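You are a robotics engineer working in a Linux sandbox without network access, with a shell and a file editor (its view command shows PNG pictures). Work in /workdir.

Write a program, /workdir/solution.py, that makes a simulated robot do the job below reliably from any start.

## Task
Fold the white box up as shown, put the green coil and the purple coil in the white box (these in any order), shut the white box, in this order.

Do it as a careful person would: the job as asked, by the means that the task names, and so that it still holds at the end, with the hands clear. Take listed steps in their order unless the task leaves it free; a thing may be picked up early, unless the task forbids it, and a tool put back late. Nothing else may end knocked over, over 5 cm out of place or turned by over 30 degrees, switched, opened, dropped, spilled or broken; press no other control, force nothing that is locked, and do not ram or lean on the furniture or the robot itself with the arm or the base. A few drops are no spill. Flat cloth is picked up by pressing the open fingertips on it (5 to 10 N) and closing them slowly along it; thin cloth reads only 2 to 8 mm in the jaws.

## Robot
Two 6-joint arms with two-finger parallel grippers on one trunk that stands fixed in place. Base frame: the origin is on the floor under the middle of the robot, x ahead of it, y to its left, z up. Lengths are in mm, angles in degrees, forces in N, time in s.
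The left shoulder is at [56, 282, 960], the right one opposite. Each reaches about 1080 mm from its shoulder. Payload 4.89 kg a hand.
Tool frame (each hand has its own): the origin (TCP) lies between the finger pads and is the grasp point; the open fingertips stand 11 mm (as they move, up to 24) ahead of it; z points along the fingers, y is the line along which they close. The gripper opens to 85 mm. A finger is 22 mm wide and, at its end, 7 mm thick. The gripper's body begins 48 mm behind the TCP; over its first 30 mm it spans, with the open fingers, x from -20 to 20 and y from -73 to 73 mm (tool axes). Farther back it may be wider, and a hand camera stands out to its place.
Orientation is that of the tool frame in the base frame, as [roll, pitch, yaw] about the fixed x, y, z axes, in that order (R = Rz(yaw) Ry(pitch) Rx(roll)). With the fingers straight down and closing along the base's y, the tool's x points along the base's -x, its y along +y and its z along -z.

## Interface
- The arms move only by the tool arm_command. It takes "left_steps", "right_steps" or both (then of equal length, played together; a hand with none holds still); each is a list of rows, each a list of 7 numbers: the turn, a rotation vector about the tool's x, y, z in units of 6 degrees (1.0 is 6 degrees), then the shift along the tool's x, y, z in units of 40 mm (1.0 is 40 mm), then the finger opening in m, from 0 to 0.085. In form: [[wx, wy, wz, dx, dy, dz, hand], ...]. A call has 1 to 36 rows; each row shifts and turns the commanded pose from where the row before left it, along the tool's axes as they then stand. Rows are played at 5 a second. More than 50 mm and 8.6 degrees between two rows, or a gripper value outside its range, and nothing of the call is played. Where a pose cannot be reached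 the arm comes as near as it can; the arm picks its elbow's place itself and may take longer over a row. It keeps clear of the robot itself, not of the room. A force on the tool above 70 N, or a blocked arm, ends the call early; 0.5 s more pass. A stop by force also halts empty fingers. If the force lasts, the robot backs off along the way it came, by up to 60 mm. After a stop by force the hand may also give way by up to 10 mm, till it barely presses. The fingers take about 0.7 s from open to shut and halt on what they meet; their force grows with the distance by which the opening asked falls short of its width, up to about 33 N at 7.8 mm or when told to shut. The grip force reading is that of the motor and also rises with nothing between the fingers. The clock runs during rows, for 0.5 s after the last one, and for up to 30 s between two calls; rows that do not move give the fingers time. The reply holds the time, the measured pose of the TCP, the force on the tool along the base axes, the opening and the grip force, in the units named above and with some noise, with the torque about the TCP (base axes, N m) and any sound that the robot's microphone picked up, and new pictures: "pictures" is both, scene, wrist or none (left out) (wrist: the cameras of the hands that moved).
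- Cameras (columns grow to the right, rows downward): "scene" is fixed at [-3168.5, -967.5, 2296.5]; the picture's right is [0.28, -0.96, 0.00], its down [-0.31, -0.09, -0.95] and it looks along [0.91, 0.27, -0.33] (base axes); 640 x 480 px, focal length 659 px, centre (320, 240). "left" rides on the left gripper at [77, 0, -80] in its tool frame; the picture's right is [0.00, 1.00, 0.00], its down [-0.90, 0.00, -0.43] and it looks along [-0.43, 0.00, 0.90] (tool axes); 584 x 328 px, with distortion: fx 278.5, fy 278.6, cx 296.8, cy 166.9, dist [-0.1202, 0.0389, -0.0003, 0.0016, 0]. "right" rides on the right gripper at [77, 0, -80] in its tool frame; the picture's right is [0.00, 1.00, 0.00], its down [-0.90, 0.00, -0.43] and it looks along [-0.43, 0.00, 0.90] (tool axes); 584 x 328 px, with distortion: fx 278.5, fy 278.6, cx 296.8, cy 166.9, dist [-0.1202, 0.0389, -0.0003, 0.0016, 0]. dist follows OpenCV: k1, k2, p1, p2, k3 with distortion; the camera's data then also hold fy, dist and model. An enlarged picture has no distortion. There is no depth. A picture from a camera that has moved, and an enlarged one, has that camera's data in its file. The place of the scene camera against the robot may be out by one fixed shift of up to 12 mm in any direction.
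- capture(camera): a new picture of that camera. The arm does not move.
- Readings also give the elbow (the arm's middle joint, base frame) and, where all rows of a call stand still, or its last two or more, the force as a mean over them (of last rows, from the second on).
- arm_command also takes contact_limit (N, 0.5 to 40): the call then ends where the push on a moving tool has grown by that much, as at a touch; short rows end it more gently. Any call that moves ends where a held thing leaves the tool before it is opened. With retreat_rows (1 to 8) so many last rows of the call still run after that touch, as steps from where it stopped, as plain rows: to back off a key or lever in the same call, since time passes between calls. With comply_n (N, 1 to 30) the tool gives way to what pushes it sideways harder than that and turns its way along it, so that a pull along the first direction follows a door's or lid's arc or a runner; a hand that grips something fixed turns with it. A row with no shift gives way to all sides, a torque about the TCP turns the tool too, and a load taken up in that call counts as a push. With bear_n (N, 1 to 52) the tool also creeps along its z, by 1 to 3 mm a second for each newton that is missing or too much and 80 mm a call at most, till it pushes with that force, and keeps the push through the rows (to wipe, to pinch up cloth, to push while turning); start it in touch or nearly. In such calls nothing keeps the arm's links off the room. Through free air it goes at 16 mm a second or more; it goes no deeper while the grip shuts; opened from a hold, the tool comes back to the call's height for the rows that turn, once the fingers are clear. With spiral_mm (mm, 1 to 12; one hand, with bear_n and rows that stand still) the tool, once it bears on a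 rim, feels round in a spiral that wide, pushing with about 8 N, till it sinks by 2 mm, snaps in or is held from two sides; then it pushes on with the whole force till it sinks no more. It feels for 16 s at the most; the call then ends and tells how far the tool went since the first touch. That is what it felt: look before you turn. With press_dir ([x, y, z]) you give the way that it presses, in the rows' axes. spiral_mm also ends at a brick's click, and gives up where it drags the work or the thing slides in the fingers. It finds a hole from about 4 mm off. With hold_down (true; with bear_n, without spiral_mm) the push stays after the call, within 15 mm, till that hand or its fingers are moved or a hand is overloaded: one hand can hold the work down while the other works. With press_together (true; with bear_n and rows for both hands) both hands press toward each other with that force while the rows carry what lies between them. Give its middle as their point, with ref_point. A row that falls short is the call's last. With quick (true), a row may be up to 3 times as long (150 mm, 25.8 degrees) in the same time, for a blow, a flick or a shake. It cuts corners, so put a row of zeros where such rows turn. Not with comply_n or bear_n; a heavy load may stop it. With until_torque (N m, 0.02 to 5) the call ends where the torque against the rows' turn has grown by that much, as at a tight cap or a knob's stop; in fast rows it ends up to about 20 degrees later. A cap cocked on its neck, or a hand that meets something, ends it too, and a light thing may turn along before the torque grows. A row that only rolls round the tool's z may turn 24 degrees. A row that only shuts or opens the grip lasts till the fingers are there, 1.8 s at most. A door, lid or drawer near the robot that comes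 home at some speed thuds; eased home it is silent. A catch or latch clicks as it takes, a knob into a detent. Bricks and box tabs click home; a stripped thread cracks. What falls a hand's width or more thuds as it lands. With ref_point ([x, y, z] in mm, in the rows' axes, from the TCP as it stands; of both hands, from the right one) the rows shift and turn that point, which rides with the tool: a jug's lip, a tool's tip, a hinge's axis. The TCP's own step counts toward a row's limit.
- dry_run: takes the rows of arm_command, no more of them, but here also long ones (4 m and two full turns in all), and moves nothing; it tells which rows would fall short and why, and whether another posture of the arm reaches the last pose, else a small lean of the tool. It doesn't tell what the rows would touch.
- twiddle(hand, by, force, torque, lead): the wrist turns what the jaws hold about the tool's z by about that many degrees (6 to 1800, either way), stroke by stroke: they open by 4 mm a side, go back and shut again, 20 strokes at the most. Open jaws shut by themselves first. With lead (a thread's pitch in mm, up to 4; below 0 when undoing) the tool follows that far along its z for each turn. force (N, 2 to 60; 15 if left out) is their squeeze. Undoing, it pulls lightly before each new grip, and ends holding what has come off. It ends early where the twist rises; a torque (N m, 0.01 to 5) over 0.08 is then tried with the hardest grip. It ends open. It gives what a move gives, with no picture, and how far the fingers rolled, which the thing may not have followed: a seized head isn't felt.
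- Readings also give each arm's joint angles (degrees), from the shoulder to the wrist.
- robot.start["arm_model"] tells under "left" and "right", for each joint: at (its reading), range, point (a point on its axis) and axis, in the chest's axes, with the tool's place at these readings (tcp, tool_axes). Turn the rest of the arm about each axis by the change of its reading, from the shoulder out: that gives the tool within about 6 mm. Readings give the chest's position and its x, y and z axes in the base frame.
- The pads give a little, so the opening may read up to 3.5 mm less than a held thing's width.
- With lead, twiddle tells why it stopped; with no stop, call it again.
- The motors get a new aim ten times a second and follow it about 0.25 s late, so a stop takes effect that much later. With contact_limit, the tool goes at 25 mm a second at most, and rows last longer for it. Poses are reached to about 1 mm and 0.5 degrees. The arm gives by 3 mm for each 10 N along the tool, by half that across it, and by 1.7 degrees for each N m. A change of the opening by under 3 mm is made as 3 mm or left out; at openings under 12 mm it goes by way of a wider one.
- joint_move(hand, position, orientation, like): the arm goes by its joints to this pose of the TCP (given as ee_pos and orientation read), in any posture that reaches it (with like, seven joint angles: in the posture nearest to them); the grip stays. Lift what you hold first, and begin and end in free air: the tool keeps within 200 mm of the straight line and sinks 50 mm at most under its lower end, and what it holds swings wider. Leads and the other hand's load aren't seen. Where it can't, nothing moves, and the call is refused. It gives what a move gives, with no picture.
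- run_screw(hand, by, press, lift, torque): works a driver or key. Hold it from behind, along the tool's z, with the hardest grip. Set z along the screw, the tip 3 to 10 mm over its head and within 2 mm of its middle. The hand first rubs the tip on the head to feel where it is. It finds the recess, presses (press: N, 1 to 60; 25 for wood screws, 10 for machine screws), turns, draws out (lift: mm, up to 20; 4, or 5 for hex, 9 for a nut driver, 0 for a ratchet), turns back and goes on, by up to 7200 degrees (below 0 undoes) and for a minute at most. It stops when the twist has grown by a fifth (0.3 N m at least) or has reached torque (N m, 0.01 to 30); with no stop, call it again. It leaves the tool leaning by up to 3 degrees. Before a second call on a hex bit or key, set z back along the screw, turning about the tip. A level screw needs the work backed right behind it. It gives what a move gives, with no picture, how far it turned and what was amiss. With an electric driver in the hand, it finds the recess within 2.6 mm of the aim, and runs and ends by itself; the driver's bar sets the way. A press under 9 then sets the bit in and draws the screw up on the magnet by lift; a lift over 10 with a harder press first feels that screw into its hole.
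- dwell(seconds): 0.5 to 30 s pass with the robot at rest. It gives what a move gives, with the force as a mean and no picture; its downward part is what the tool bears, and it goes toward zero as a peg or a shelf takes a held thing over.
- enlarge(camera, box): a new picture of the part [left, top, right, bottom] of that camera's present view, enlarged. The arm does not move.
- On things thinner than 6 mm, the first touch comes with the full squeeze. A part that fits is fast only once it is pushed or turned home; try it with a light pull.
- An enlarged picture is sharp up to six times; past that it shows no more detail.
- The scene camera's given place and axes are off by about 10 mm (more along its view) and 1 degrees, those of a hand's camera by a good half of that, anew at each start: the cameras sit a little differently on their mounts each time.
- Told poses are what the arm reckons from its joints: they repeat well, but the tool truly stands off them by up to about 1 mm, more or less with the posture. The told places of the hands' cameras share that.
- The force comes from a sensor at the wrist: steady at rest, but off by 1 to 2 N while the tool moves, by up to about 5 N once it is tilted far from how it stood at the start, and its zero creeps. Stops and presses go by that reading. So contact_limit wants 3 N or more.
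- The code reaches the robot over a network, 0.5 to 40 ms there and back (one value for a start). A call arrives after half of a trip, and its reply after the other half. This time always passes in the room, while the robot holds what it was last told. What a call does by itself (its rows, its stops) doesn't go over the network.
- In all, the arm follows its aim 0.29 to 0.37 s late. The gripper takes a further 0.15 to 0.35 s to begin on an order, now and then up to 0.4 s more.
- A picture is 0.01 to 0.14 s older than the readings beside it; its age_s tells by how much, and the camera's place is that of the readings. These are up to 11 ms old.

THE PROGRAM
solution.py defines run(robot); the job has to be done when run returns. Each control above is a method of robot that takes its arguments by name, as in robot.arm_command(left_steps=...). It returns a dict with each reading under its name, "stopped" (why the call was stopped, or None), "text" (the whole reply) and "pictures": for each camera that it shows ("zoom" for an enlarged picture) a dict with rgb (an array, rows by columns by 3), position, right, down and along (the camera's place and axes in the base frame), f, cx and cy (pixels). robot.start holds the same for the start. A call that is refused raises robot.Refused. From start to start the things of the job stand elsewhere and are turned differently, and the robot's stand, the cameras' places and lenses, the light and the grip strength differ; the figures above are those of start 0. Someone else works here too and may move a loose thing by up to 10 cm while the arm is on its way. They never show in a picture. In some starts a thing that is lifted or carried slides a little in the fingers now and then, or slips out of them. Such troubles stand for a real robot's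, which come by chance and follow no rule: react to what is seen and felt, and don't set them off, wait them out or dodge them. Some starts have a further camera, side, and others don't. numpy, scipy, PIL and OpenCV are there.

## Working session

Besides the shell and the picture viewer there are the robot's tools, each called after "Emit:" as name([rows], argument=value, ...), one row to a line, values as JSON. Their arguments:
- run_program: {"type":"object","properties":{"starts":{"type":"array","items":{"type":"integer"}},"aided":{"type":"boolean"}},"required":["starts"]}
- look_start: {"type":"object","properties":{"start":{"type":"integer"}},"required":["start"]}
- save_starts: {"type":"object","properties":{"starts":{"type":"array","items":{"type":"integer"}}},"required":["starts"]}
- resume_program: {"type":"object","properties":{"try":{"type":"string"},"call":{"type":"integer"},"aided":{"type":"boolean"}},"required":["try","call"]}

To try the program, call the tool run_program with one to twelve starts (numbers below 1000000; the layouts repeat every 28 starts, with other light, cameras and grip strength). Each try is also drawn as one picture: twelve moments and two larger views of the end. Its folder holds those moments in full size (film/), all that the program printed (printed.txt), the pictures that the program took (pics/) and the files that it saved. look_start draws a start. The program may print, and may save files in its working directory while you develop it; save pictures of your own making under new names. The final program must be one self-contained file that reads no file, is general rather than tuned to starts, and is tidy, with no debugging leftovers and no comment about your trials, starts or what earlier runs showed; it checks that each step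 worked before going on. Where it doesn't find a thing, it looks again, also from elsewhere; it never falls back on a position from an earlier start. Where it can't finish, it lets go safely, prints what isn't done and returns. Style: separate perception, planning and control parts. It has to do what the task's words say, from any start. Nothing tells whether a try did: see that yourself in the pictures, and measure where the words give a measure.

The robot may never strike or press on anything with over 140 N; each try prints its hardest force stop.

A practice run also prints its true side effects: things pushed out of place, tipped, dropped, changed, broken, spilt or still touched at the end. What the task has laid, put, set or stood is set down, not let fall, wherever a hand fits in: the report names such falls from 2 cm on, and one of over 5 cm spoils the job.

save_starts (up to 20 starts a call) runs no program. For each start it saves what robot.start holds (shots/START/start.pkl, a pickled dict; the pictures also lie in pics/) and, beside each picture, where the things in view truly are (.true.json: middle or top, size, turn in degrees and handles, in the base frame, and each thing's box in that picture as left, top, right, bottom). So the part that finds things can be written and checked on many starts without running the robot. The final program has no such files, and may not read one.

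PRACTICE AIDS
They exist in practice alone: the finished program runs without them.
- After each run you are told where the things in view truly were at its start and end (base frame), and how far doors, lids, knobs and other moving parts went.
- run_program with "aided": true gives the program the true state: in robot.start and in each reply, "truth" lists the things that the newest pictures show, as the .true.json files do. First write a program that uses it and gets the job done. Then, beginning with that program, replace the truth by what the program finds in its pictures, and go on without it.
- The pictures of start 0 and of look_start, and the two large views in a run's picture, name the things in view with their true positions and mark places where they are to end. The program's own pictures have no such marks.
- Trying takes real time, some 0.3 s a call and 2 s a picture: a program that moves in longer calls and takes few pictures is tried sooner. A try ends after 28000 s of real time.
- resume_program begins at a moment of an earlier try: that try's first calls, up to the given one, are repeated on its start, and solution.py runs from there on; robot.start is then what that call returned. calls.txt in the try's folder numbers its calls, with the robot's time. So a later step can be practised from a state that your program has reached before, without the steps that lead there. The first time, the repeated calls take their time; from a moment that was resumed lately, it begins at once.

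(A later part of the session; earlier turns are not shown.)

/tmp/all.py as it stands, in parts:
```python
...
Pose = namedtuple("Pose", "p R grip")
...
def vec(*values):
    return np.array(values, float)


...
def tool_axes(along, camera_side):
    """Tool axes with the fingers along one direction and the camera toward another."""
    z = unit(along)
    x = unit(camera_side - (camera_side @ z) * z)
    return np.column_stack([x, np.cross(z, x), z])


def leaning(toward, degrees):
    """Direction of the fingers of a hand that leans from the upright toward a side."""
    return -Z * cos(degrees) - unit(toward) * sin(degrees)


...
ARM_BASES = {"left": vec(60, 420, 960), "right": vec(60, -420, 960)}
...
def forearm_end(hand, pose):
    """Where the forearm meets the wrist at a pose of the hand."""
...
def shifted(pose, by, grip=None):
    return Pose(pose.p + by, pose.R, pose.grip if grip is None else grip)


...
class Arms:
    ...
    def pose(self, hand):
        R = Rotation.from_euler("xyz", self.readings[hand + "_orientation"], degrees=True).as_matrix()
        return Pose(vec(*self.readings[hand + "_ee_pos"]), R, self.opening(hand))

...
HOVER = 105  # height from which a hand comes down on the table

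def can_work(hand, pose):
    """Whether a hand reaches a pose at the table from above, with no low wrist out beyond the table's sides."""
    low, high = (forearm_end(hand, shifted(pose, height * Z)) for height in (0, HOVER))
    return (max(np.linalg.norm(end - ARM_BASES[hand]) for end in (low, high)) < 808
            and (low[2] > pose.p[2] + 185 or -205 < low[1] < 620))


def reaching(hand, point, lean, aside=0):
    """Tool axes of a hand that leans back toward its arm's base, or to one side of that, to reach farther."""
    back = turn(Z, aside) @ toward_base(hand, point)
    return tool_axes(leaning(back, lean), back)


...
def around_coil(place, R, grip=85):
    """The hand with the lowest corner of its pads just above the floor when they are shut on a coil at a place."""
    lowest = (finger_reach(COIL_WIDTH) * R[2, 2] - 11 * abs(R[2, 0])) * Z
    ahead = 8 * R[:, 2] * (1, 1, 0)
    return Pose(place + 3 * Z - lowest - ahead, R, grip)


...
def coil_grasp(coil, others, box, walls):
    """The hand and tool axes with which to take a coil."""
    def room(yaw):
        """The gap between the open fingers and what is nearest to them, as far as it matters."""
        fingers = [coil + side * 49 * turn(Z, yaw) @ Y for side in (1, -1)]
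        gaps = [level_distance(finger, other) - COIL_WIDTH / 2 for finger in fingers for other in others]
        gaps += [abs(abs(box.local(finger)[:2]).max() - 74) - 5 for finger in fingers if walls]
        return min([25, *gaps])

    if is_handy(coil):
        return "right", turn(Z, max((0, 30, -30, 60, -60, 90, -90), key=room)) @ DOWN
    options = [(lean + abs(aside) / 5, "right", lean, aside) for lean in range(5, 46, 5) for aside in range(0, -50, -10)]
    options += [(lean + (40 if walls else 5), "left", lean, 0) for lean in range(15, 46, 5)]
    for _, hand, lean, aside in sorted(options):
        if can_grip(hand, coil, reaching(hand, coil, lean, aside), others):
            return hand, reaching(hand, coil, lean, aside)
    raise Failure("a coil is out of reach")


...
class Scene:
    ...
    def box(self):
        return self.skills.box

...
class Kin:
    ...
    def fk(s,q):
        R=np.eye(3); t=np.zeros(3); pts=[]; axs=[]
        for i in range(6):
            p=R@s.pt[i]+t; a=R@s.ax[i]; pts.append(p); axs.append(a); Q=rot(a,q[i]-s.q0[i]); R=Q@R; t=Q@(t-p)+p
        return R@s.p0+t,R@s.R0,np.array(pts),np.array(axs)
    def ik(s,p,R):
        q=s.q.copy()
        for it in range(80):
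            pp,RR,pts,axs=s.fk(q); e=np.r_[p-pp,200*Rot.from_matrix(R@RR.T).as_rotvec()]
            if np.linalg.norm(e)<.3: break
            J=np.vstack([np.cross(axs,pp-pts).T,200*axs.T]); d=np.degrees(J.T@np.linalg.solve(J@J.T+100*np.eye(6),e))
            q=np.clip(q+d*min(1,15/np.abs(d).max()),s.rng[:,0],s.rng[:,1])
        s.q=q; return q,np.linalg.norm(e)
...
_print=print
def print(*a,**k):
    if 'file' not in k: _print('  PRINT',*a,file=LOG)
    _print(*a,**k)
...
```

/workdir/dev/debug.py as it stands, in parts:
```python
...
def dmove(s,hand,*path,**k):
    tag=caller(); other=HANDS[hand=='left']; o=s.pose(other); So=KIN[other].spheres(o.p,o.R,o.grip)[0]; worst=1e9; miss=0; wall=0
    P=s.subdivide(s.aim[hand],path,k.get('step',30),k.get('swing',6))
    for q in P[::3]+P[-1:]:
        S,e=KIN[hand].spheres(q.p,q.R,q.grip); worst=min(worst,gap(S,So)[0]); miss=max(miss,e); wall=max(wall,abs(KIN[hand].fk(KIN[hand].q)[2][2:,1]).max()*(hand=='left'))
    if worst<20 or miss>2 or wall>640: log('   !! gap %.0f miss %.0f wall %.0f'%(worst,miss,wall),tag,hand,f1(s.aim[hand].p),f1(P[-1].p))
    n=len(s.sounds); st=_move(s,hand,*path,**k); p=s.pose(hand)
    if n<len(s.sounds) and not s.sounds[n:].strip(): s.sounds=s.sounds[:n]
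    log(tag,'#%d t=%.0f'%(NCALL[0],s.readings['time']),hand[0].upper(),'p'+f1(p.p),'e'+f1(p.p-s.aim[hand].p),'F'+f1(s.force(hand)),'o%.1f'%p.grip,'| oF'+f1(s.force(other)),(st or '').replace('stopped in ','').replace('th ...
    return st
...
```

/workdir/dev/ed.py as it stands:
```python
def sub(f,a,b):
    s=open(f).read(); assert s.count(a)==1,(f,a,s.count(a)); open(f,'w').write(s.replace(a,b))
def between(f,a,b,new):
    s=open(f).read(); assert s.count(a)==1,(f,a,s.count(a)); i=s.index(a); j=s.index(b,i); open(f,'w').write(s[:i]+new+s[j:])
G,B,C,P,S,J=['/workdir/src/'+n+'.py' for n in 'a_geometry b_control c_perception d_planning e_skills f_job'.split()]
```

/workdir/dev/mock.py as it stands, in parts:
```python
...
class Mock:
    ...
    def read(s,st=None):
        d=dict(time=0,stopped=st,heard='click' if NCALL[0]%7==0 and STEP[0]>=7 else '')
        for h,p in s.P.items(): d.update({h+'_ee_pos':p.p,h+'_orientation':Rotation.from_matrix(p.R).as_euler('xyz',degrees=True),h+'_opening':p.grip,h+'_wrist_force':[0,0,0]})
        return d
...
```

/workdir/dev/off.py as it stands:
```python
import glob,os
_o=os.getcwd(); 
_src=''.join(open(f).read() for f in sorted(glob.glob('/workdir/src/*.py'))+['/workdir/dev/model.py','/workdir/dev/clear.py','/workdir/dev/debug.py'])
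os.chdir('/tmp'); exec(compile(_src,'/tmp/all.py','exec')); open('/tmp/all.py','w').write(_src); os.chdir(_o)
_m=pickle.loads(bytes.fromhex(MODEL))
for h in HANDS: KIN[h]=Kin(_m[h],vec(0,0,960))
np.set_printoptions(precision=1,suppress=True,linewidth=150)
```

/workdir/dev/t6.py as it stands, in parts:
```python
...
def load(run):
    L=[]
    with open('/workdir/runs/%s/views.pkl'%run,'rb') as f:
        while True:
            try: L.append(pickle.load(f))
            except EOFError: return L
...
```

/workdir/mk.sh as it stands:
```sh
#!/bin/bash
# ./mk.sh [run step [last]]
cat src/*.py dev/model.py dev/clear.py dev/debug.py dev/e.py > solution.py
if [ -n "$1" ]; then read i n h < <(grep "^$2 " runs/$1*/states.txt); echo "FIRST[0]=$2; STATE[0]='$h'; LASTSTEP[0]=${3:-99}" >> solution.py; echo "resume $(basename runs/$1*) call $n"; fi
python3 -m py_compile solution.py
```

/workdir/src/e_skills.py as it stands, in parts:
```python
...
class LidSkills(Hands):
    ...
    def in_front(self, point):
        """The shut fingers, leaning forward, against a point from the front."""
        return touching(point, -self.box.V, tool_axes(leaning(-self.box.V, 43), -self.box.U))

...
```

```bash
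cd /workdir; ls shots | tr '\n' ' '; ls shots/12 shots/12/pics; python3 - <<'E'
import json,glob
for k in (12,8,20,7):
    for f in glob.glob(f'shots/{k}/pics/*scene*.true.json'):
        d=json.load(open(f)); print(k)
        for t in (d if isinstance(d,list) else d.get('things',d)):
            if 'now' not in t: print('  ',{a:b for a,b in t.items() if a not in('box',)})
E
```

```text
0 1 10 11 12 13 14 15 16 17 18 19 2 20 21 22 23 24 25 26 27 3 4 5 6 7 8 9 shots/12:
pics
start.pkl

shots/12/pics:
000_left.json
000_left.png
000_left.true.json
000_right.json
000_right.png
000_right.true.json
000_scene.json
000_scene.png
000_scene.true.json
12
   {'name': 'white box', 'centre': [825.0, 111.0, 741.0], 'size': [153.0, 153.0, 3.0], 'yaw': -14.0, 'tilt': 0, 'foot_top_z': [740.0, 743.0]}
   {'name': 'coil', 'centre': [928.0, -156.0, 752.0], 'size': [55.0, 55.0, 25.0], 'yaw': -109.0, 'tilt': 0, 'foot_top_z': [740.0, 765.0]}
   {'name': 'white box inside', 'top': [825.0, 113.0, 743.0], 'size': [126.0, 116.0], 'yaw': -14.0}
   {'name': 'coil', 'centre': [1050.0, -70.0, 752.0], 'size': [55.0, 55.0, 25.0], 'yaw': -17.0, 'tilt': 0, 'foot_top_z': [740.0, 765.0]}
8
   {'name': 'white box', 'centre': [793.0, 111.0, 741.0], 'size': [153.0, 153.0, 3.0], 'yaw': 9.0, 'tilt': 0, 'foot_top_z': [740.0, 743.0]}
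   {'name': 'coil', 'centre': [853.0, -156.0, 752.0], 'size': [55.0, 55.0, 25.0], 'yaw': -41.0, 'tilt': 0, 'foot_top_z': [740.0, 765.0]}
   {'name': 'white box inside', 'top': [793.0, 112.0, 743.0], 'size': [126.0, 116.0], 'yaw': 9.0}
   {'name': 'coil', 'centre': [1040.0, -104.0, 752.0], 'size': [55.0, 55.0, 25.0], 'yaw': -73.0, 'tilt': 0, 'foot_top_z': [740.0, 765.0]}
20
   {'name': 'white box', 'centre': [849.0, 181.0, 741.0], 'size': [153.0, 153.0, 3.0], 'yaw': -15.0, 'tilt': 0, 'foot_top_z': [740.0, 743.0]}
   {'name': 'coil', 'centre': [1034.0, -155.0, 752.0], 'size': [55.0, 55.0, 25.0], 'yaw': -68.0, 'tilt': 0, 'foot_top_z': [740.0, 765.0]}
   {'name': 'white box inside', 'top': [849.0, 182.0, 743.0], 'size': [126.0, 116.0], 'yaw': -15.0}
   {'name': 'coil', 'centre': [742.0, -194.0, 752.0], 'size': [55.0, 55.0, 25.0], 'yaw': 15.0, 'tilt': 0, 'foot_top_z': [740.0, 765.0]}
7
   {'name': 'white box', 'centre': [802.0, 69.0, 741.0], 'size': [153.0, 153.0, 3.0], 'yaw': -2.0, 'tilt': 0, 'foot_top_z': [740.0, 743.0]}
   {'name': 'coil', 'centre': [795.0, -234.0, 752.0], 'size': [55.0, 55.0, 25.0], 'yaw': -46.0, 'tilt': 0, 'foot_top_z': [740.0, 765.0]}
   {'name': 'white box inside', 'top': [802.0, 71.0, 743.0], 'size': [126.0, 116.0], 'yaw': -2.0}
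   {'name': 'coil', 'centre': [1017.0, -202.0, 752.0], 'size': [55.0, 55.0, 25.0], 'yaw': -122.0, 'tilt': 0, 'foot_top_z': [740.0, 765.0]}
```

```bash
cd /workdir && python3 - <<'E'
from PIL import Image
ims=[]
for k in (12,8,20,7):
    im=Image.open(f'shots/{k}/pics/000_scene.png').convert('RGB'); ims.append(im)
W=Image.new('RGB',(1280,960))
for i,im in enumerate(ims): W.paste(im,((i%2)*640,(i//2)*480))
W.save('pics/a.png')
E
```

```text
(no output)
```

View /workdir/pics/a.png

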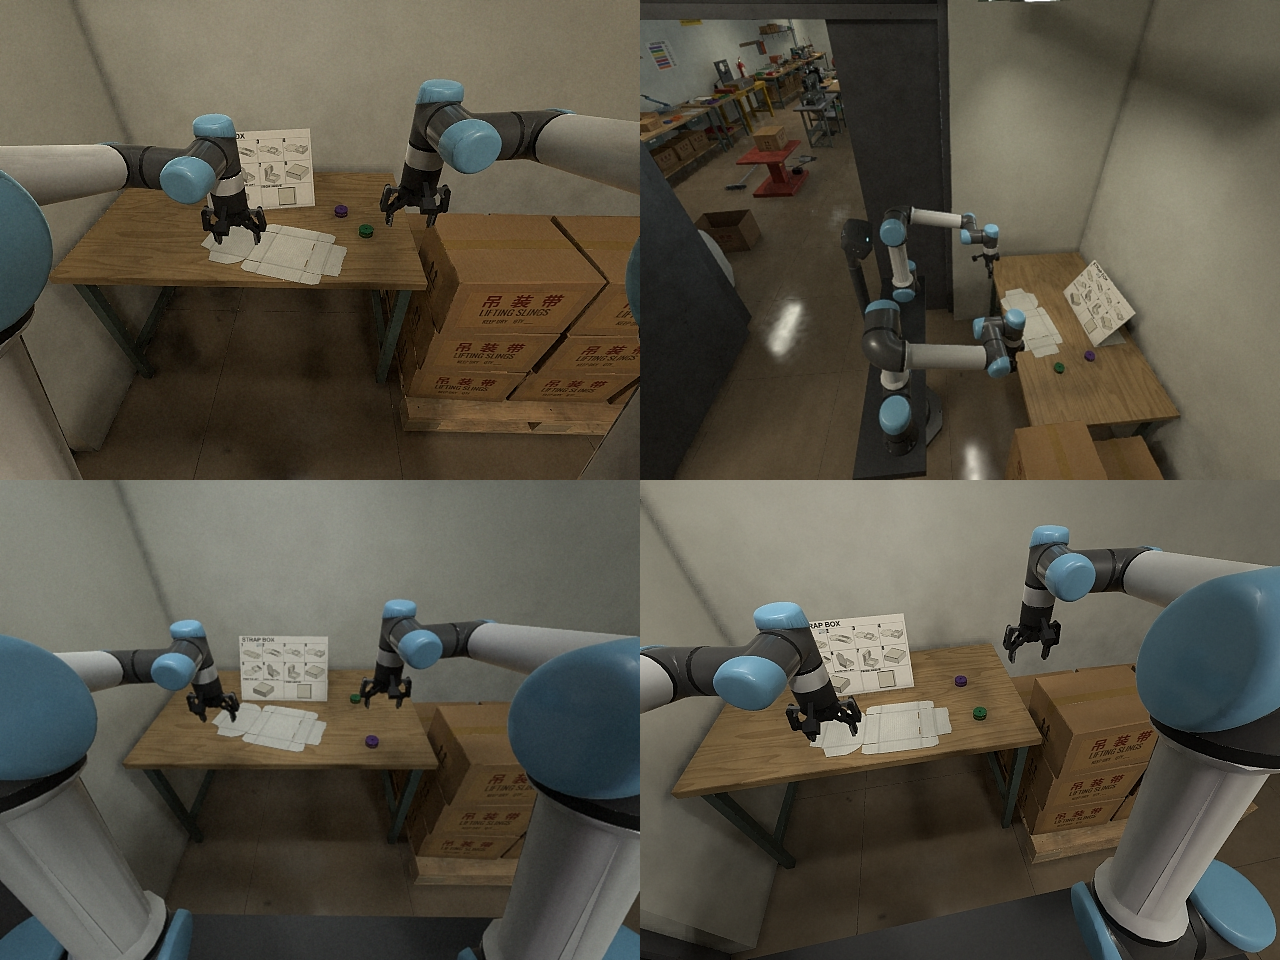

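```bash
cd /workdir && cat > /tmp/t.py <<'E'
import json,numpy as np,pickle
np.set_printoptions(precision=0,suppress=True)
def un(k,px,z):
    c=pickle.load(open(f'shots/{k}/start.pkl','rb'))['pictures']['scene']
    r=np.array(c['along'])+np.array(c['right'])*(px[0]-c['cx'])/c['f']+np.array(c['down'])*(px[1]-c['cy'])/c['f']; p=np.array(c['position'])
    return p+r*(z-p[2])/r[2]
for k,off,tab,cart,foot in((12,(0,0),[(427,289),(393,174),(52,283)],[(421,215),(463,277),(548,217),(607,280)],[(402,408)]),(8,(640,0),[(1033,423),(1179,415)],[(1013,428),(1087,422)],[]),(20,(0,480),[(438,768),(413,668)],[(430,706),(462,752)],[]),(7,(640,480),[(1042,742),(992,645)],[(1030,677),(1071,712),(1140,664)],[])):
    print(k,pickle.load(open(f'shots/{k}/start.pkl','rb'))['pictures']['scene']['position'])
    print('  table',[un(k,np.subtract(p,off),740) for p in tab])
    for z in(740,800,864): print('  cart',z,[un(k,np.subtract(p,off),z) for p in cart])
E
python3 /tmp/t.py; grep -n "blocked\|F[0-9 ]*N" runs/055_start*/log.txt | grep -v "fold\|lift_edge\|carry" | head -20
```

```text
12 [  19.    5. 1497.]
  table [array([ 678., -293.,  740.]), array([1392., -276.,  740.]), array([644., 881., 740.])]
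  cart 740 [array([1065., -348.,  740.]), array([ 734., -419.,  740.]), array([1077., -849.,  740.]), array([ 744., -872.,  740.])]
  cart 800 [array([ 982., -320.,  800.]), array([ 677., -385.,  800.]), array([ 993., -781.,  800.]), array([ 686., -802.,  800.])]
  cart 864 [array([ 894., -290.,  864.]), array([ 617., -349.,  864.]), array([ 904., -709.,  864.]), array([ 625., -728.,  864.])]
8 [ 257. -973. 2247.]
  table [array([ 651., -363.,  740.]), array([1338., -395.,  740.])]
  cart 740 [array([ 556., -375.,  740.]), array([ 898., -383.,  740.])]
  cart 800 [array([ 544., -399.,  800.]), array([ 873., -406.,  800.])]
  cart 864 [array([ 531., -424.,  864.]), array([ 846., -432.,  864.])]
20 [  19.    1. 1498.]
  table [array([ 631., -430.,  740.]), array([1367., -533.,  740.])]
  cart 740 [array([1005., -518.,  740.]), array([ 711., -550.,  740.])]
  cart 800 [array([ 927., -477.,  800.]), array([ 656., -507.,  800.])]
  cart 864 [array([ 843., -433.,  864.]), array([ 597., -460.,  864.])]
7 [  14.  -18. 1492.]
  table [array([ 624., -424.,  740.]), array([1316., -429.,  740.])]
  cart 740 [array([1006., -522.,  740.]), array([ 752., -597.,  740.]), array([ 1012., -1078.,   740.])]
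  cart 800 [array([ 926., -482.,  800.]), array([ 694., -551.,  800.]), array([ 932., -994.,  800.])]
  cart 864 [array([ 842., -439.,  864.]), array([ 631., -502.,  864.]), array([ 847., -903.,  864.])]
runs/055_start0/log.txt:387:withdraw:688 #382 t=889 R p[874.5,-202.7,799.3] e[0.0,0.0,0.0] F[1.2,-1.0,-16.3] o54.3 | oF[-0.1,0.0,-0.1] row 4 (right hand): the arm was blocked; the comma 
runs/055_start0/log.txt:388:withdraw:690 #383 t=891 R p[877.5,-201.2,808.8] e[0.0,0.0,0.0] F[-0.5,-1.4,1.7] o72.4 | oF[-0.4,-0.3,0.1] row 1 (right hand): the arm was blocked; the comma 
runs/055_start0/log.txt:389:park:673 #384 t=892 R p[877.5,-201.5,808.3] e[0.0,0.0,0.0] F[-1.8,-2.0,-1.6] o72.0 | oF[-0.1,-0.1,0.2] row 2 (right hand): the arm was blocked; the comma 
runs/055_start0/log.txt:390:  PRINT Trying again: the right hand was stopped: stopped in row 2 (right hand): the arm was blocked; the commanded pose is now the measured one.
runs/055_start0/log.txt:391:withdraw:690 #385 t=894 L p[539.4,449.0,999.7] e[0.0,0.0,0.0] F[-0.1,-0.1,0.2] o85.0 | oF[-0.9,-1.5,1.1] row 4 (right hand): the arm was blocked; the comma 
runs/055_start0/log.txt:475:tuck_flap:1010 #462 t=1057 R p[602.8,-43.7,797.9] e[0.0,0.0,0.0] F[8.0,2.3,-11.7] o0.0 | oF[0.6,0.9,-0.2] row 11 (right hand): the arm was blocked; the comm 
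runs/055_start0/log.txt:476:  PRINT Trying again: the right hand was stopped: stopped in row 11 (right hand): the arm was blocked; the commanded pose is now the measured one.
runs/055_start0/log.txt:477:withdraw:690 #463 t=1058 L p[649.0,162.5,816.0] e[0.0,0.0,0.0] F[-1.1,0.5,-0.0] o85.0 | oF[-1.3,-1.8,1.9] row 1 (right hand): the arm was blocked; the comma 
runs/055_start0/log.txt:478:park:673 #464 t=1060 L p[648.9,163.1,840.7] e[0.0,0.0,0.0] F[-1.4,1.5,-0.3] o85.0 | oF[-1.1,-0.5,1.8] row 3 (right hand): the arm was blocked; the comma 
runs/055_start0/log.txt:479:  PRINT Trying again: the left hand was stopped: stopped in row 3 (right hand): the arm was blocked; the commanded pose is now the measured one.
runs/055_start0/log.txt:480:withdraw:690 #465 t=1060 L p[649.1,161.9,841.9] e[0.0,0.0,0.0] F[-0.6,0.4,-0.1] o85.0 | oF[-1.2,-1.6,1.1] row 1 (right hand): the arm was blocked; the comma 
runs/055_start0/log.txt:482:park:674 #467 t=1066 L p[539.9,450.1,1000.2] e[0.0,0.0,0.0] F[-0.7,0.2,-0.8] o85.0 | oF[-1.0,-1.1,2.0] row 11 (right hand): the arm was blocked; the comm 
runs/055_start0/log.txt:483:  PRINT Trying again: the left hand was stopped: stopped in row 11 (right hand): the arm was blocked; the commanded pose is now the measured one.
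runs/055_start0/log.txt:504:tuck_flap:1010 #487 t=1120 R p[606.3,-44.7,798.2] e[0.0,0.0,0.0] F[-2.4,-1.3,1.3] o0.0 | oF[-1.8,1.5,0.0] row 11 (right hand): the arm was blocked; the comm 
runs/055_start0/log.txt:505:  PRINT Stopped: the right hand was stopped: stopped in row 11 (right hand): the arm was blocked; the commanded pose is now the measured one. Not done: shut the box.
runs/055_start0/log.txt:506:withdraw:690 #488 t=1120 L p[649.9,162.1,815.7] e[0.0,0.0,0.0] F[-0.1,0.5,-0.8] o84.0 | oF[1.2,0.1,-0.7] row 1 (right hand): the arm was blocked; the comma 
runs/055_start0/log.txt:507:park:673 #489 t=1122 L p[649.2,163.6,903.4] e[0.0,0.0,0.0] F[-2.2,1.7,-0.5] o85.0 | oF[-2.7,0.1,1.4] row 6 (right hand): the arm was blocked; the comma 
runs/055_start11/log.txt:447:tuck_flap:1010 #441 t=1027 R p[619.8,-48.7,800.3] e[0.0,0.0,0.0] F[-1.9,-1.0,-0.3] o0.0 | oF[-2.9,-0.1,-0.1] row 10 (right hand): the arm was blocked; the comm 
runs/055_start11/log.txt:448:  PRINT Trying again: the right hand was stopped: stopped in row 10 (right hand): the arm was blocked; the commanded pose is now the measured one.
runs/055_start11/log.txt:451:park:674 #444 t=1032 L p[675.2,166.4,969.2] e[0.0,0.0,0.0] F[-2.1,-0.9,0.0] o84.8 | oF[-1.0,-1.5,-0.9] row 2 (right hand): the arm was blocked; the comma 
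```

```bash
cd /workdir && sed -n 378,389p runs/055_start0/log.txt | cut -c1-200; grep -n "^38[0-2]\b\|^46[12]\b" runs/055_start0/calls.txt | cut -c1-300; cat > /tmp/t.py <<'E'
exec(open('/workdir/dev/off.py').read())
_print(KIN['right'].rng)
for p,R in((vec(602.8,-43.7,797.9),tool_axes(leaning(-Y,55),-X)),(vec(619.8,-48.7,800.3),tool_axes(leaning(-Y,55),-X))):
    _print(forearm_end('right',Pose(p,R,0)))
    K=KIN['right']; q,e=K.ik(p,R); _print(K.fk(q)[2])
E
python3 /tmp/t.py; grep -n "def coil_grasp" -A22 old/src_v3/d_planning.py
```

```text
sink_over:1046 #374 t=876 R p[975.4,5.9,825.6] e[0.5,-0.3,-0.2] F[-0.5,-1.6,-0.1] o85.0 | oF[-0.4,0.0,-0.2]  
sink_over:1047 #375 t=879 R p[975.4,6.0,765.9] e[0.5,-0.2,0.1] F[0.0,-1.9,1.0] o85.0 | oF[-0.3,-0.1,-0.3]  
  COIL purple [981.0,14.2,740.2] err [1.0,5.2,-11.8]
carry_coil:1052 #377 t=881 R p[975.3,6.0,766.1] e[0.4,-0.2,0.3] F[0.2,-1.7,0.9] o54.3 | oF[-0.4,-0.1,-0.2]  
carry_coil:1056 #378 t=882 R p[975.7,5.8,832.4] e[0.8,-0.4,0.6] F[-0.4,-1.0,0.0] o54.3 | oF[-0.6,0.2,-0.4]  
carry_coil:1058 #379 t=885 R p[874.2,-203.4,832.5] e[0.9,-1.2,0.7] F[-0.4,-1.0,0.2] o54.3 | oF[-0.1,-0.1,-0.2]  
carry_coil:1060 #380 t=887 R p[874.1,-202.9,806.0] e[0.0,0.0,0.0] F[-0.6,-1.2,-0.5] o54.3 | oF[-0.3,-0.1,-0.3] row 8 (right hand): the arm was blocked; the comma 
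  PRINT Trying again: the coil came down on something.
withdraw:690 #381 t=888 L p[539.7,448.9,999.6] e[0.0,-0.1,0.1] F[-0.1,-0.4,-0.3] o85.0 | oF[-0.9,-1.3,0.5]  
withdraw:688 #382 t=889 R p[874.5,-202.7,799.3] e[0.0,0.0,0.0] F[1.2,-1.0,-16.3] o54.3 | oF[-0.1,0.0,-0.1] row 4 (right hand): the arm was blocked; the comma 
withdraw:690 #383 t=891 R p[877.5,-201.2,808.8] e[0.0,0.0,0.0] F[-0.5,-1.4,1.7] o72.4 | oF[-0.4,-0.3,0.1] row 1 (right hand): the arm was blocked; the comma 
park:673 #384 t=892 R p[877.5,-201.5,808.3] e[0.0,0.0,0.0] F[-1.8,-2.0,-1.6] o72.0 | oF[-0.1,-0.1,0.2] row 2 (right hand): the arm was blocked; the comma 
380:380 886.7 s arm_command
381:381 888.2 s arm_command
382:382 889.4 s arm_command
461:461 1054.6 s arm_command
462:462 1057.3 s arm_command
[[-170.  170.]
 [ -95.  112.]
 [   2.  164.]
 [ -66.  273.]
 [-170.  170.]
 [-175.  175.]]
[ 513.9 -376.5  925.3]
[[  60.  -420.   960. ]
 [  48.9 -282.5  960. ]
 [ 341.5 -390.3 1277.1]
 [ 513.7 -376.5  925.3]
 [ 503.5 -249.8  925.3]
 [ 602.6 -160.   879.3]]
[ 529.3 -380.5  929.3]
[[  60.  -420.   960. ]
 [  50.5 -282.3  960. ]
 [ 344.4 -393.3 1274.7]
 [ 529.2 -380.5  929.3]
 [ 520.4 -253.8  929.3]
 [ 619.8 -165.   881.7]]
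59:def coil_grasp(coil, others, box, walls):
60-    """The hand and tool axes with which to take a coil, and by how much the hand has to lean to reach it."""
61-    def lean_needed(hand):
62-        distance = level_distance(coil, ARM_BASES[hand])
63-        return next((lean for lean in (0, 10, 20, 30, 40)
64-                     if distance < UPRIGHT_REACH + 242 * sin(lean) - 100 * (1 - cos(lean))), 45 + distance / 1e4)
65-
66-    hand = "right" if lean_needed("right") <= lean_needed("left") + 10 else "left"
67-    lean, inward = int(lean_needed(hand)), (ARM_BASES[hand] - coil) * (1, 1, 0)
68-    if lean:
69-        return hand, tool_axes(leaning(inward, lean), inward), lean
70-
71-    def room(yaw):
72-        """The gap between the open fingers and what is nearest to them, as far as it matters."""
73-        fingers = [coil + side * 49 * turn(Z, yaw) @ Y for side in (1, -1)]
74-        gaps = [level_distance(finger, other) - COIL_WIDTH / 2 for finger in fingers for other in others]
75-        gaps += [abs(abs(box.local(finger)[:2]).max() - 74) - 5 for finger in fingers if walls]
76-        return min([25, *gaps])
77-
78-    return hand, turn(Z, max((0, 30, -30, 60, -60, 90, -90), key=room)) @ DOWN, 0
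79-
80-
81-def place_in_box(box, others):
```

```bash
cd /workdir && python3 - <<'E'
exec(open('dev/ed.py').read())
between(P,'def can_work','def reaching','''def can_work(hand, pose):
    """Whether a hand reaches a pose at the table from above, with its wrist clear of what stands beside the table."""
    low, high = (forearm_end(hand, shifted(pose, height * Z)) for height in (0, HOVER))
    room = np.hypot(max(low[2] - pose.p[2] - 115, 0), max(min(low[1] + 285, 690 - low[1]), 0))
    return room > 65 and max(np.linalg.norm(end - ARM_BASES[hand]) for end in (low, high)) < 810


''')
sub(P,'ahead = 8 * R[:, 2] * (1, 1, 0)','ahead = 17 * R[:, 2] * (1, 1, 0)')
sub(P,'for lean in range(5, 46, 5) for aside in range(0, -50, -10)]','for lean in range(5, 51, 5) for aside in range(0, -50, -5)]')
E
cat > /tmp/t.py <<'E'
exec(open('/workdir/dev/off.py').read())
import json
for k in range(28):
    d=json.load(open(f'/workdir/shots/{k}/pics/000_scene.true.json')); d=d if isinstance(d,list) else d['things']
    C=[vec(*t['centre'][:2],740) for t in d if t['name']=='coil']; out=[]
    for i,c in enumerate(C):
        try:
            h,R=coil_grasp(c,C[:i]+C[i+1:],None,False); e=forearm_end(h,around_coil(c,R))
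            out.append('%s %s lean %.0f fe %s'%(c[:2],h,np.degrees(np.arccos(-R[2,2])),e) if R[2,2]>-.999 else '%s'%c[:2])
        except Failure: out.append('%s FAIL'%c[:2])
    _print(k,out)
# map
for y in range(250,-320,-25):
    row=''
    for x in range(860,1140,10):
        try: h,R=coil_grasp(vec(x,y,740),[],None,False); l=np.degrees(np.arccos(-R[2,2])); row+=(' ' if h=='right' else 'L')+'%2.0f'%l
        except Failure: row+='  .'
    _print('%4d'%y,row)
E
python3 /tmp/t.py
```

```text
0 ['[665. -67.]', '[980.   9.] right lean 25 fe [ 829.8 -184.8  943.5]']
1 ['[ 734. -219.]', '[ 919. -205.]']
2 ['[ 717. -217.]', '[ 910. -164.]']
3 ['[ 804. -159.]', '[ 905. -150.]']
4 ['[741. -87.]', '[ 945. -108.] right lean 10 fe [ 829.6 -266.2  986. ]']
5 ['[ 769. -176.]', '[ 962. -113.] right lean 15 fe [ 825.6 -276.6  973.6]']
6 ['[1010.  -76.] right lean 25 fe [ 843.  -255.7  943.5]', '[904. -69.] right lean 5 fe [ 817.  -224.9  996.6]']
7 ['[ 795. -234.]', '[1017. -202.] right lean 20 fe [ 846.1 -355.2  959.4]']
8 ['[ 853. -156.]', '[1040. -104.] right lean 40 fe [ 831.8 -212.1  891. ]']
9 ['[853. -15.]', '[747.  49.]']
10 ['[670. -72.]', '[912. -88.] right lean 5 fe [ 821.6 -241.9  996.6]']
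11 ['[995. 103.] left lean 20 fe [840.9 273.  959.4]', '[ 717. -140.]']
12 ['[ 928. -156.] right lean 5 fe [ 825.9 -302.5  996.6]', '[1050.  -70.] right lean 45 fe [ 829.7 -209.5  866.8]']
13 ['[ 775. -110.]', '[ 878. -178.]']
14 ['[ 782. -102.]', '[ 906. -122.]']
15 ['[ 686. -129.]', '[785. -89.]']
16 ['[799. -90.]', '[ 994. -107.] right lean 20 fe [ 839.2 -276.5  959.4]']
17 ['[934.  74.] left lean 15 fe [805.5 243.9 973.6]', '[823.  16.]']
18 ['[868. -11.]', '[ 730. -121.]']
19 ['[ 805. -236.]', '[972.  -4.] right lean 25 fe [ 819.8 -196.4  943.5]']
20 ['[1034. -155.] right lean 40 fe [ 837.6 -216.4  899.3]', '[ 742. -194.]']
21 ['[916. -33.] right lean 10 fe [ 814.6 -200.5  986. ]', '[ 790. -116.]']
22 ['[666. -72.]', '[ 907. -153.]']
23 ['[ 855. -144.]', '[754. -56.]']
24 ['[949.  -1.] right lean 20 fe [ 815.  -187.4  959.4]', '[841.  31.]']
25 ['[707.  47.]', '[ 817. -114.]']
26 ['[ 736. -208.]', '[990.  28.] left lean 25 fe [832.5 216.  943.5]']
27 ['[653.  23.]', '[681. -73.]']
 250 L15L15L15L15L15L15L15L15L15L15L15L15L15L15L15L15L20L20L20L25L25L30L35L35L40L45  .  .
 225 L15L15L15L15L15L15L15L15L15L15L15L15L15L15L15L15L20L20L25L25L30L30L35L35L40L45  .  .
 200 L15L15L15L15L15L15L15L15L15L15L15L15L15L15L15L20L20L20L25L25L30L35L35L40L45  .  .  .
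 175 L15L15L15L15L15L15L15L15L15L15L15L15L15L15L15L20L20L25L25L30L30L35L35L40L45  .  .  .
 150 L15L15L15L15L15L15L15L15L15L15L15L15L15L15L20L20L25L25L30L30L35L35L40L45  .  .  .  .
 125  15L15L15L15L15L15L15L15L15L15L15L15L15L20L20L20L25L25L30L30L35L40L45  .  .  .  .  .
 100  15 15 15L15L15L15L15L15L15L15L15L15L15L20L20L25L25L30L30L35L40L40  .  .  .  .  .  .
  75  10 10 15 15L15L15L15L15L15L15L15L15L20L20L25L25L30L30L35L35L40L45  .  .  .  .  .  .
  50   5 10 10 15 15 15L15L15L15L15L15L20L20L25L25L30L30L35L35L40L45  .  .  .  .  .  .  .
  25   5  5 10 10 10 15 15L15L15L15L20L20L25L25L30L30L35L35L40L45  .  .  .  .  .  .  .  .
   0   0  5  5 10 10 10 15 15 20 20 20 25 25 30 30 35 35 40 45  .  .  .  .  .  .  .  .  .
 -25   0  0  5  5  5 10 10 15 15 15 20 20 25 25 30 30 35 35 40 45  .  .  .  .  .  .  .  .
 -50   0  0  0  5  5  5 10 10 15 15 15 20 20 25 25 30 30 35 40 45 50  .  .  .  .  .  .  .
 -75   0  0  0  0  5  5  5 10 10 15 15 15 20 20 25 25 30 35 35 40 50  .  .  .  .  .  .  .
-100   0  0  0  0  0  5  5  5 10 10 15 15 15 20 20 25 25 35 35 45 45  .  .  .  .  .  .  .
-125   0  0  0  0  0  0  5  5  5 10 10 15 15 20 20 20 25 30 40 45 50  .  .  .  .  .  .  .
-150   0  0  0  0  0  0  0  5  5 10 10 10 15 15 20 20 25 40 45 45  .  .  .  .  .  .  .  .
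-175   0  0  0  0  0  0  0  0  5  5 10 10 10 15 15 20 20 50 50  .  .  .  .  .  .  .  .  .
-200   0  0  0  0  0  0  0  0  5  5  5 10 10 15 15 20 20 20  .  .  .  .  .  .  .  .  .  .
-225   0  0  0  0  0  0  0  0  0  5  5 10 10 10 15 15 20 20 25  .  .  .  .  .  .  .  .  .
-250   0  0  0  0  0  0  0  0  0  5  5  5 10 10 15 15 20 20 20  .  .  .  .  .  .  .  .  .
-275   0  0  0  0  0  0  0  0  0  0  5  5 10 10 10 15 15 20 20  .  .  .  .  .  .  .  .  .
-300   0  0  0  0  0  0  0  0  0  0  5  5  5 10 10 15 15 20 20 25  .  .  .  .  .  .  .  .
```

```bash
cd /workdir && python3 - <<'E'
exec(open('dev/ed.py').read())
sub(P,'low[2] - pose.p[2] - 115','low[2] - pose.p[2] - 110')
sub('dev/debug.py',"wall=max(wall,abs(KIN[hand].fk(KIN[hand].q)[2][2:,1]).max()*(hand=='left'))","wall=max(wall,abs(KIN[hand].fk(KIN[hand].q)[2][2:,1]).max()*(hand=='left')); fe=forearm_end(hand,q); wall=max(wall,1000+fe[2] if np.hypot(max(fe[2]-875,0),max(fe[1]+285,0))<60 else 0)")
E
python3 /tmp/t.py | sed -n '9p;13p;21p'; ./mk.sh; python3 dev/mock.py 2>&1 | tail -50
```

```text
8 ['[ 853. -156.]', '[1040. -104.] right lean 35 fe [ 840.4 -228.4  909.3]']
12 ['[ 928. -156.] right lean 5 fe [ 825.9 -302.5  996.6]', '[1050.  -70.] right lean 45 fe [ 829.7 -209.5  866.8]']
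20 ['[1034. -155.] right lean 25 fe [ 852.9 -320.4  943.5]', '[ 742. -194.]']
######### 576
== slide the blank into reach
   !! gap 123 miss 64 wall 0 park:735 right [791.7,94.7,860.0] [791.7,94.7,970.0]
== fold the far side
== fold the near side
== fold the back ears
== fold the front ears
== raise the front wall
== roll and lock the front wall
== fold the lid's flap
== fold the far wing
== fold the near wing
== raise the lid
   !! gap 14 miss 0 wall 388 fold_ear:893 left [564.9,219.7,779.0] [583.5,140.3,778.8]
   !! gap 14 miss 0 wall 384 fold_ear:895 left [583.5,140.3,778.8] [584.5,210.9,779.0]
== put the coils in the box
== shut the box
   !! gap 106 miss 0 wall 1935 tuck_flap:1086 right [624.1,-36.9,775.5] [625.4,0.1,775.5]
   !! gap 84 miss 0 wall 1933 tuck_flap:1088 right [625.4,0.1,775.5] [625.4,-2.0,835.4]
[369]
######### 690
== slide the blank into reach
== fold the far side
== fold the near side
== fold the back ears
== fold the front ears
== raise the front wall
== roll and lock the front wall
== fold the lid's flap
== fold the far wing
== fold the near wing
== raise the lid
   !! gap 14 miss 0 wall 385 fold_ear:893 left [677.8,218.6,779.0] [697.7,139.6,778.8]
   !! gap 14 miss 0 wall 381 fold_ear:895 left [697.7,139.6,778.8] [697.5,210.1,779.0]
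== put the coils in the box
== shut the box
   !! gap 106 miss 0 wall 1935 tuck_flap:1086 right [741.1,-37.0,775.5] [741.9,-0.0,775.5]
[681]
```

```bash
cd /workdir && python3 - <<'E'
exec(open('dev/ed.py').read())
sub(S,'leaning(-self.box.V, 43)','leaning(-self.box.V, 39)')
E
./mk.sh; python3 dev/mock.py 2>&1 | grep '!!'
```

```text
   !! gap 123 miss 64 wall 0 park:735 right [791.7,94.7,860.0] [791.7,94.7,970.0]
   !! gap 14 miss 0 wall 388 fold_ear:893 left [564.9,219.7,779.0] [583.5,140.3,778.8]
   !! gap 14 miss 0 wall 384 fold_ear:895 left [583.5,140.3,778.8] [584.5,210.9,779.0]
   !! gap 14 miss 0 wall 385 fold_ear:893 left [677.8,218.6,779.0] [697.7,139.6,778.8]
   !! gap 14 miss 0 wall 381 fold_ear:895 left [697.7,139.6,778.8] [697.5,210.1,779.0]
```

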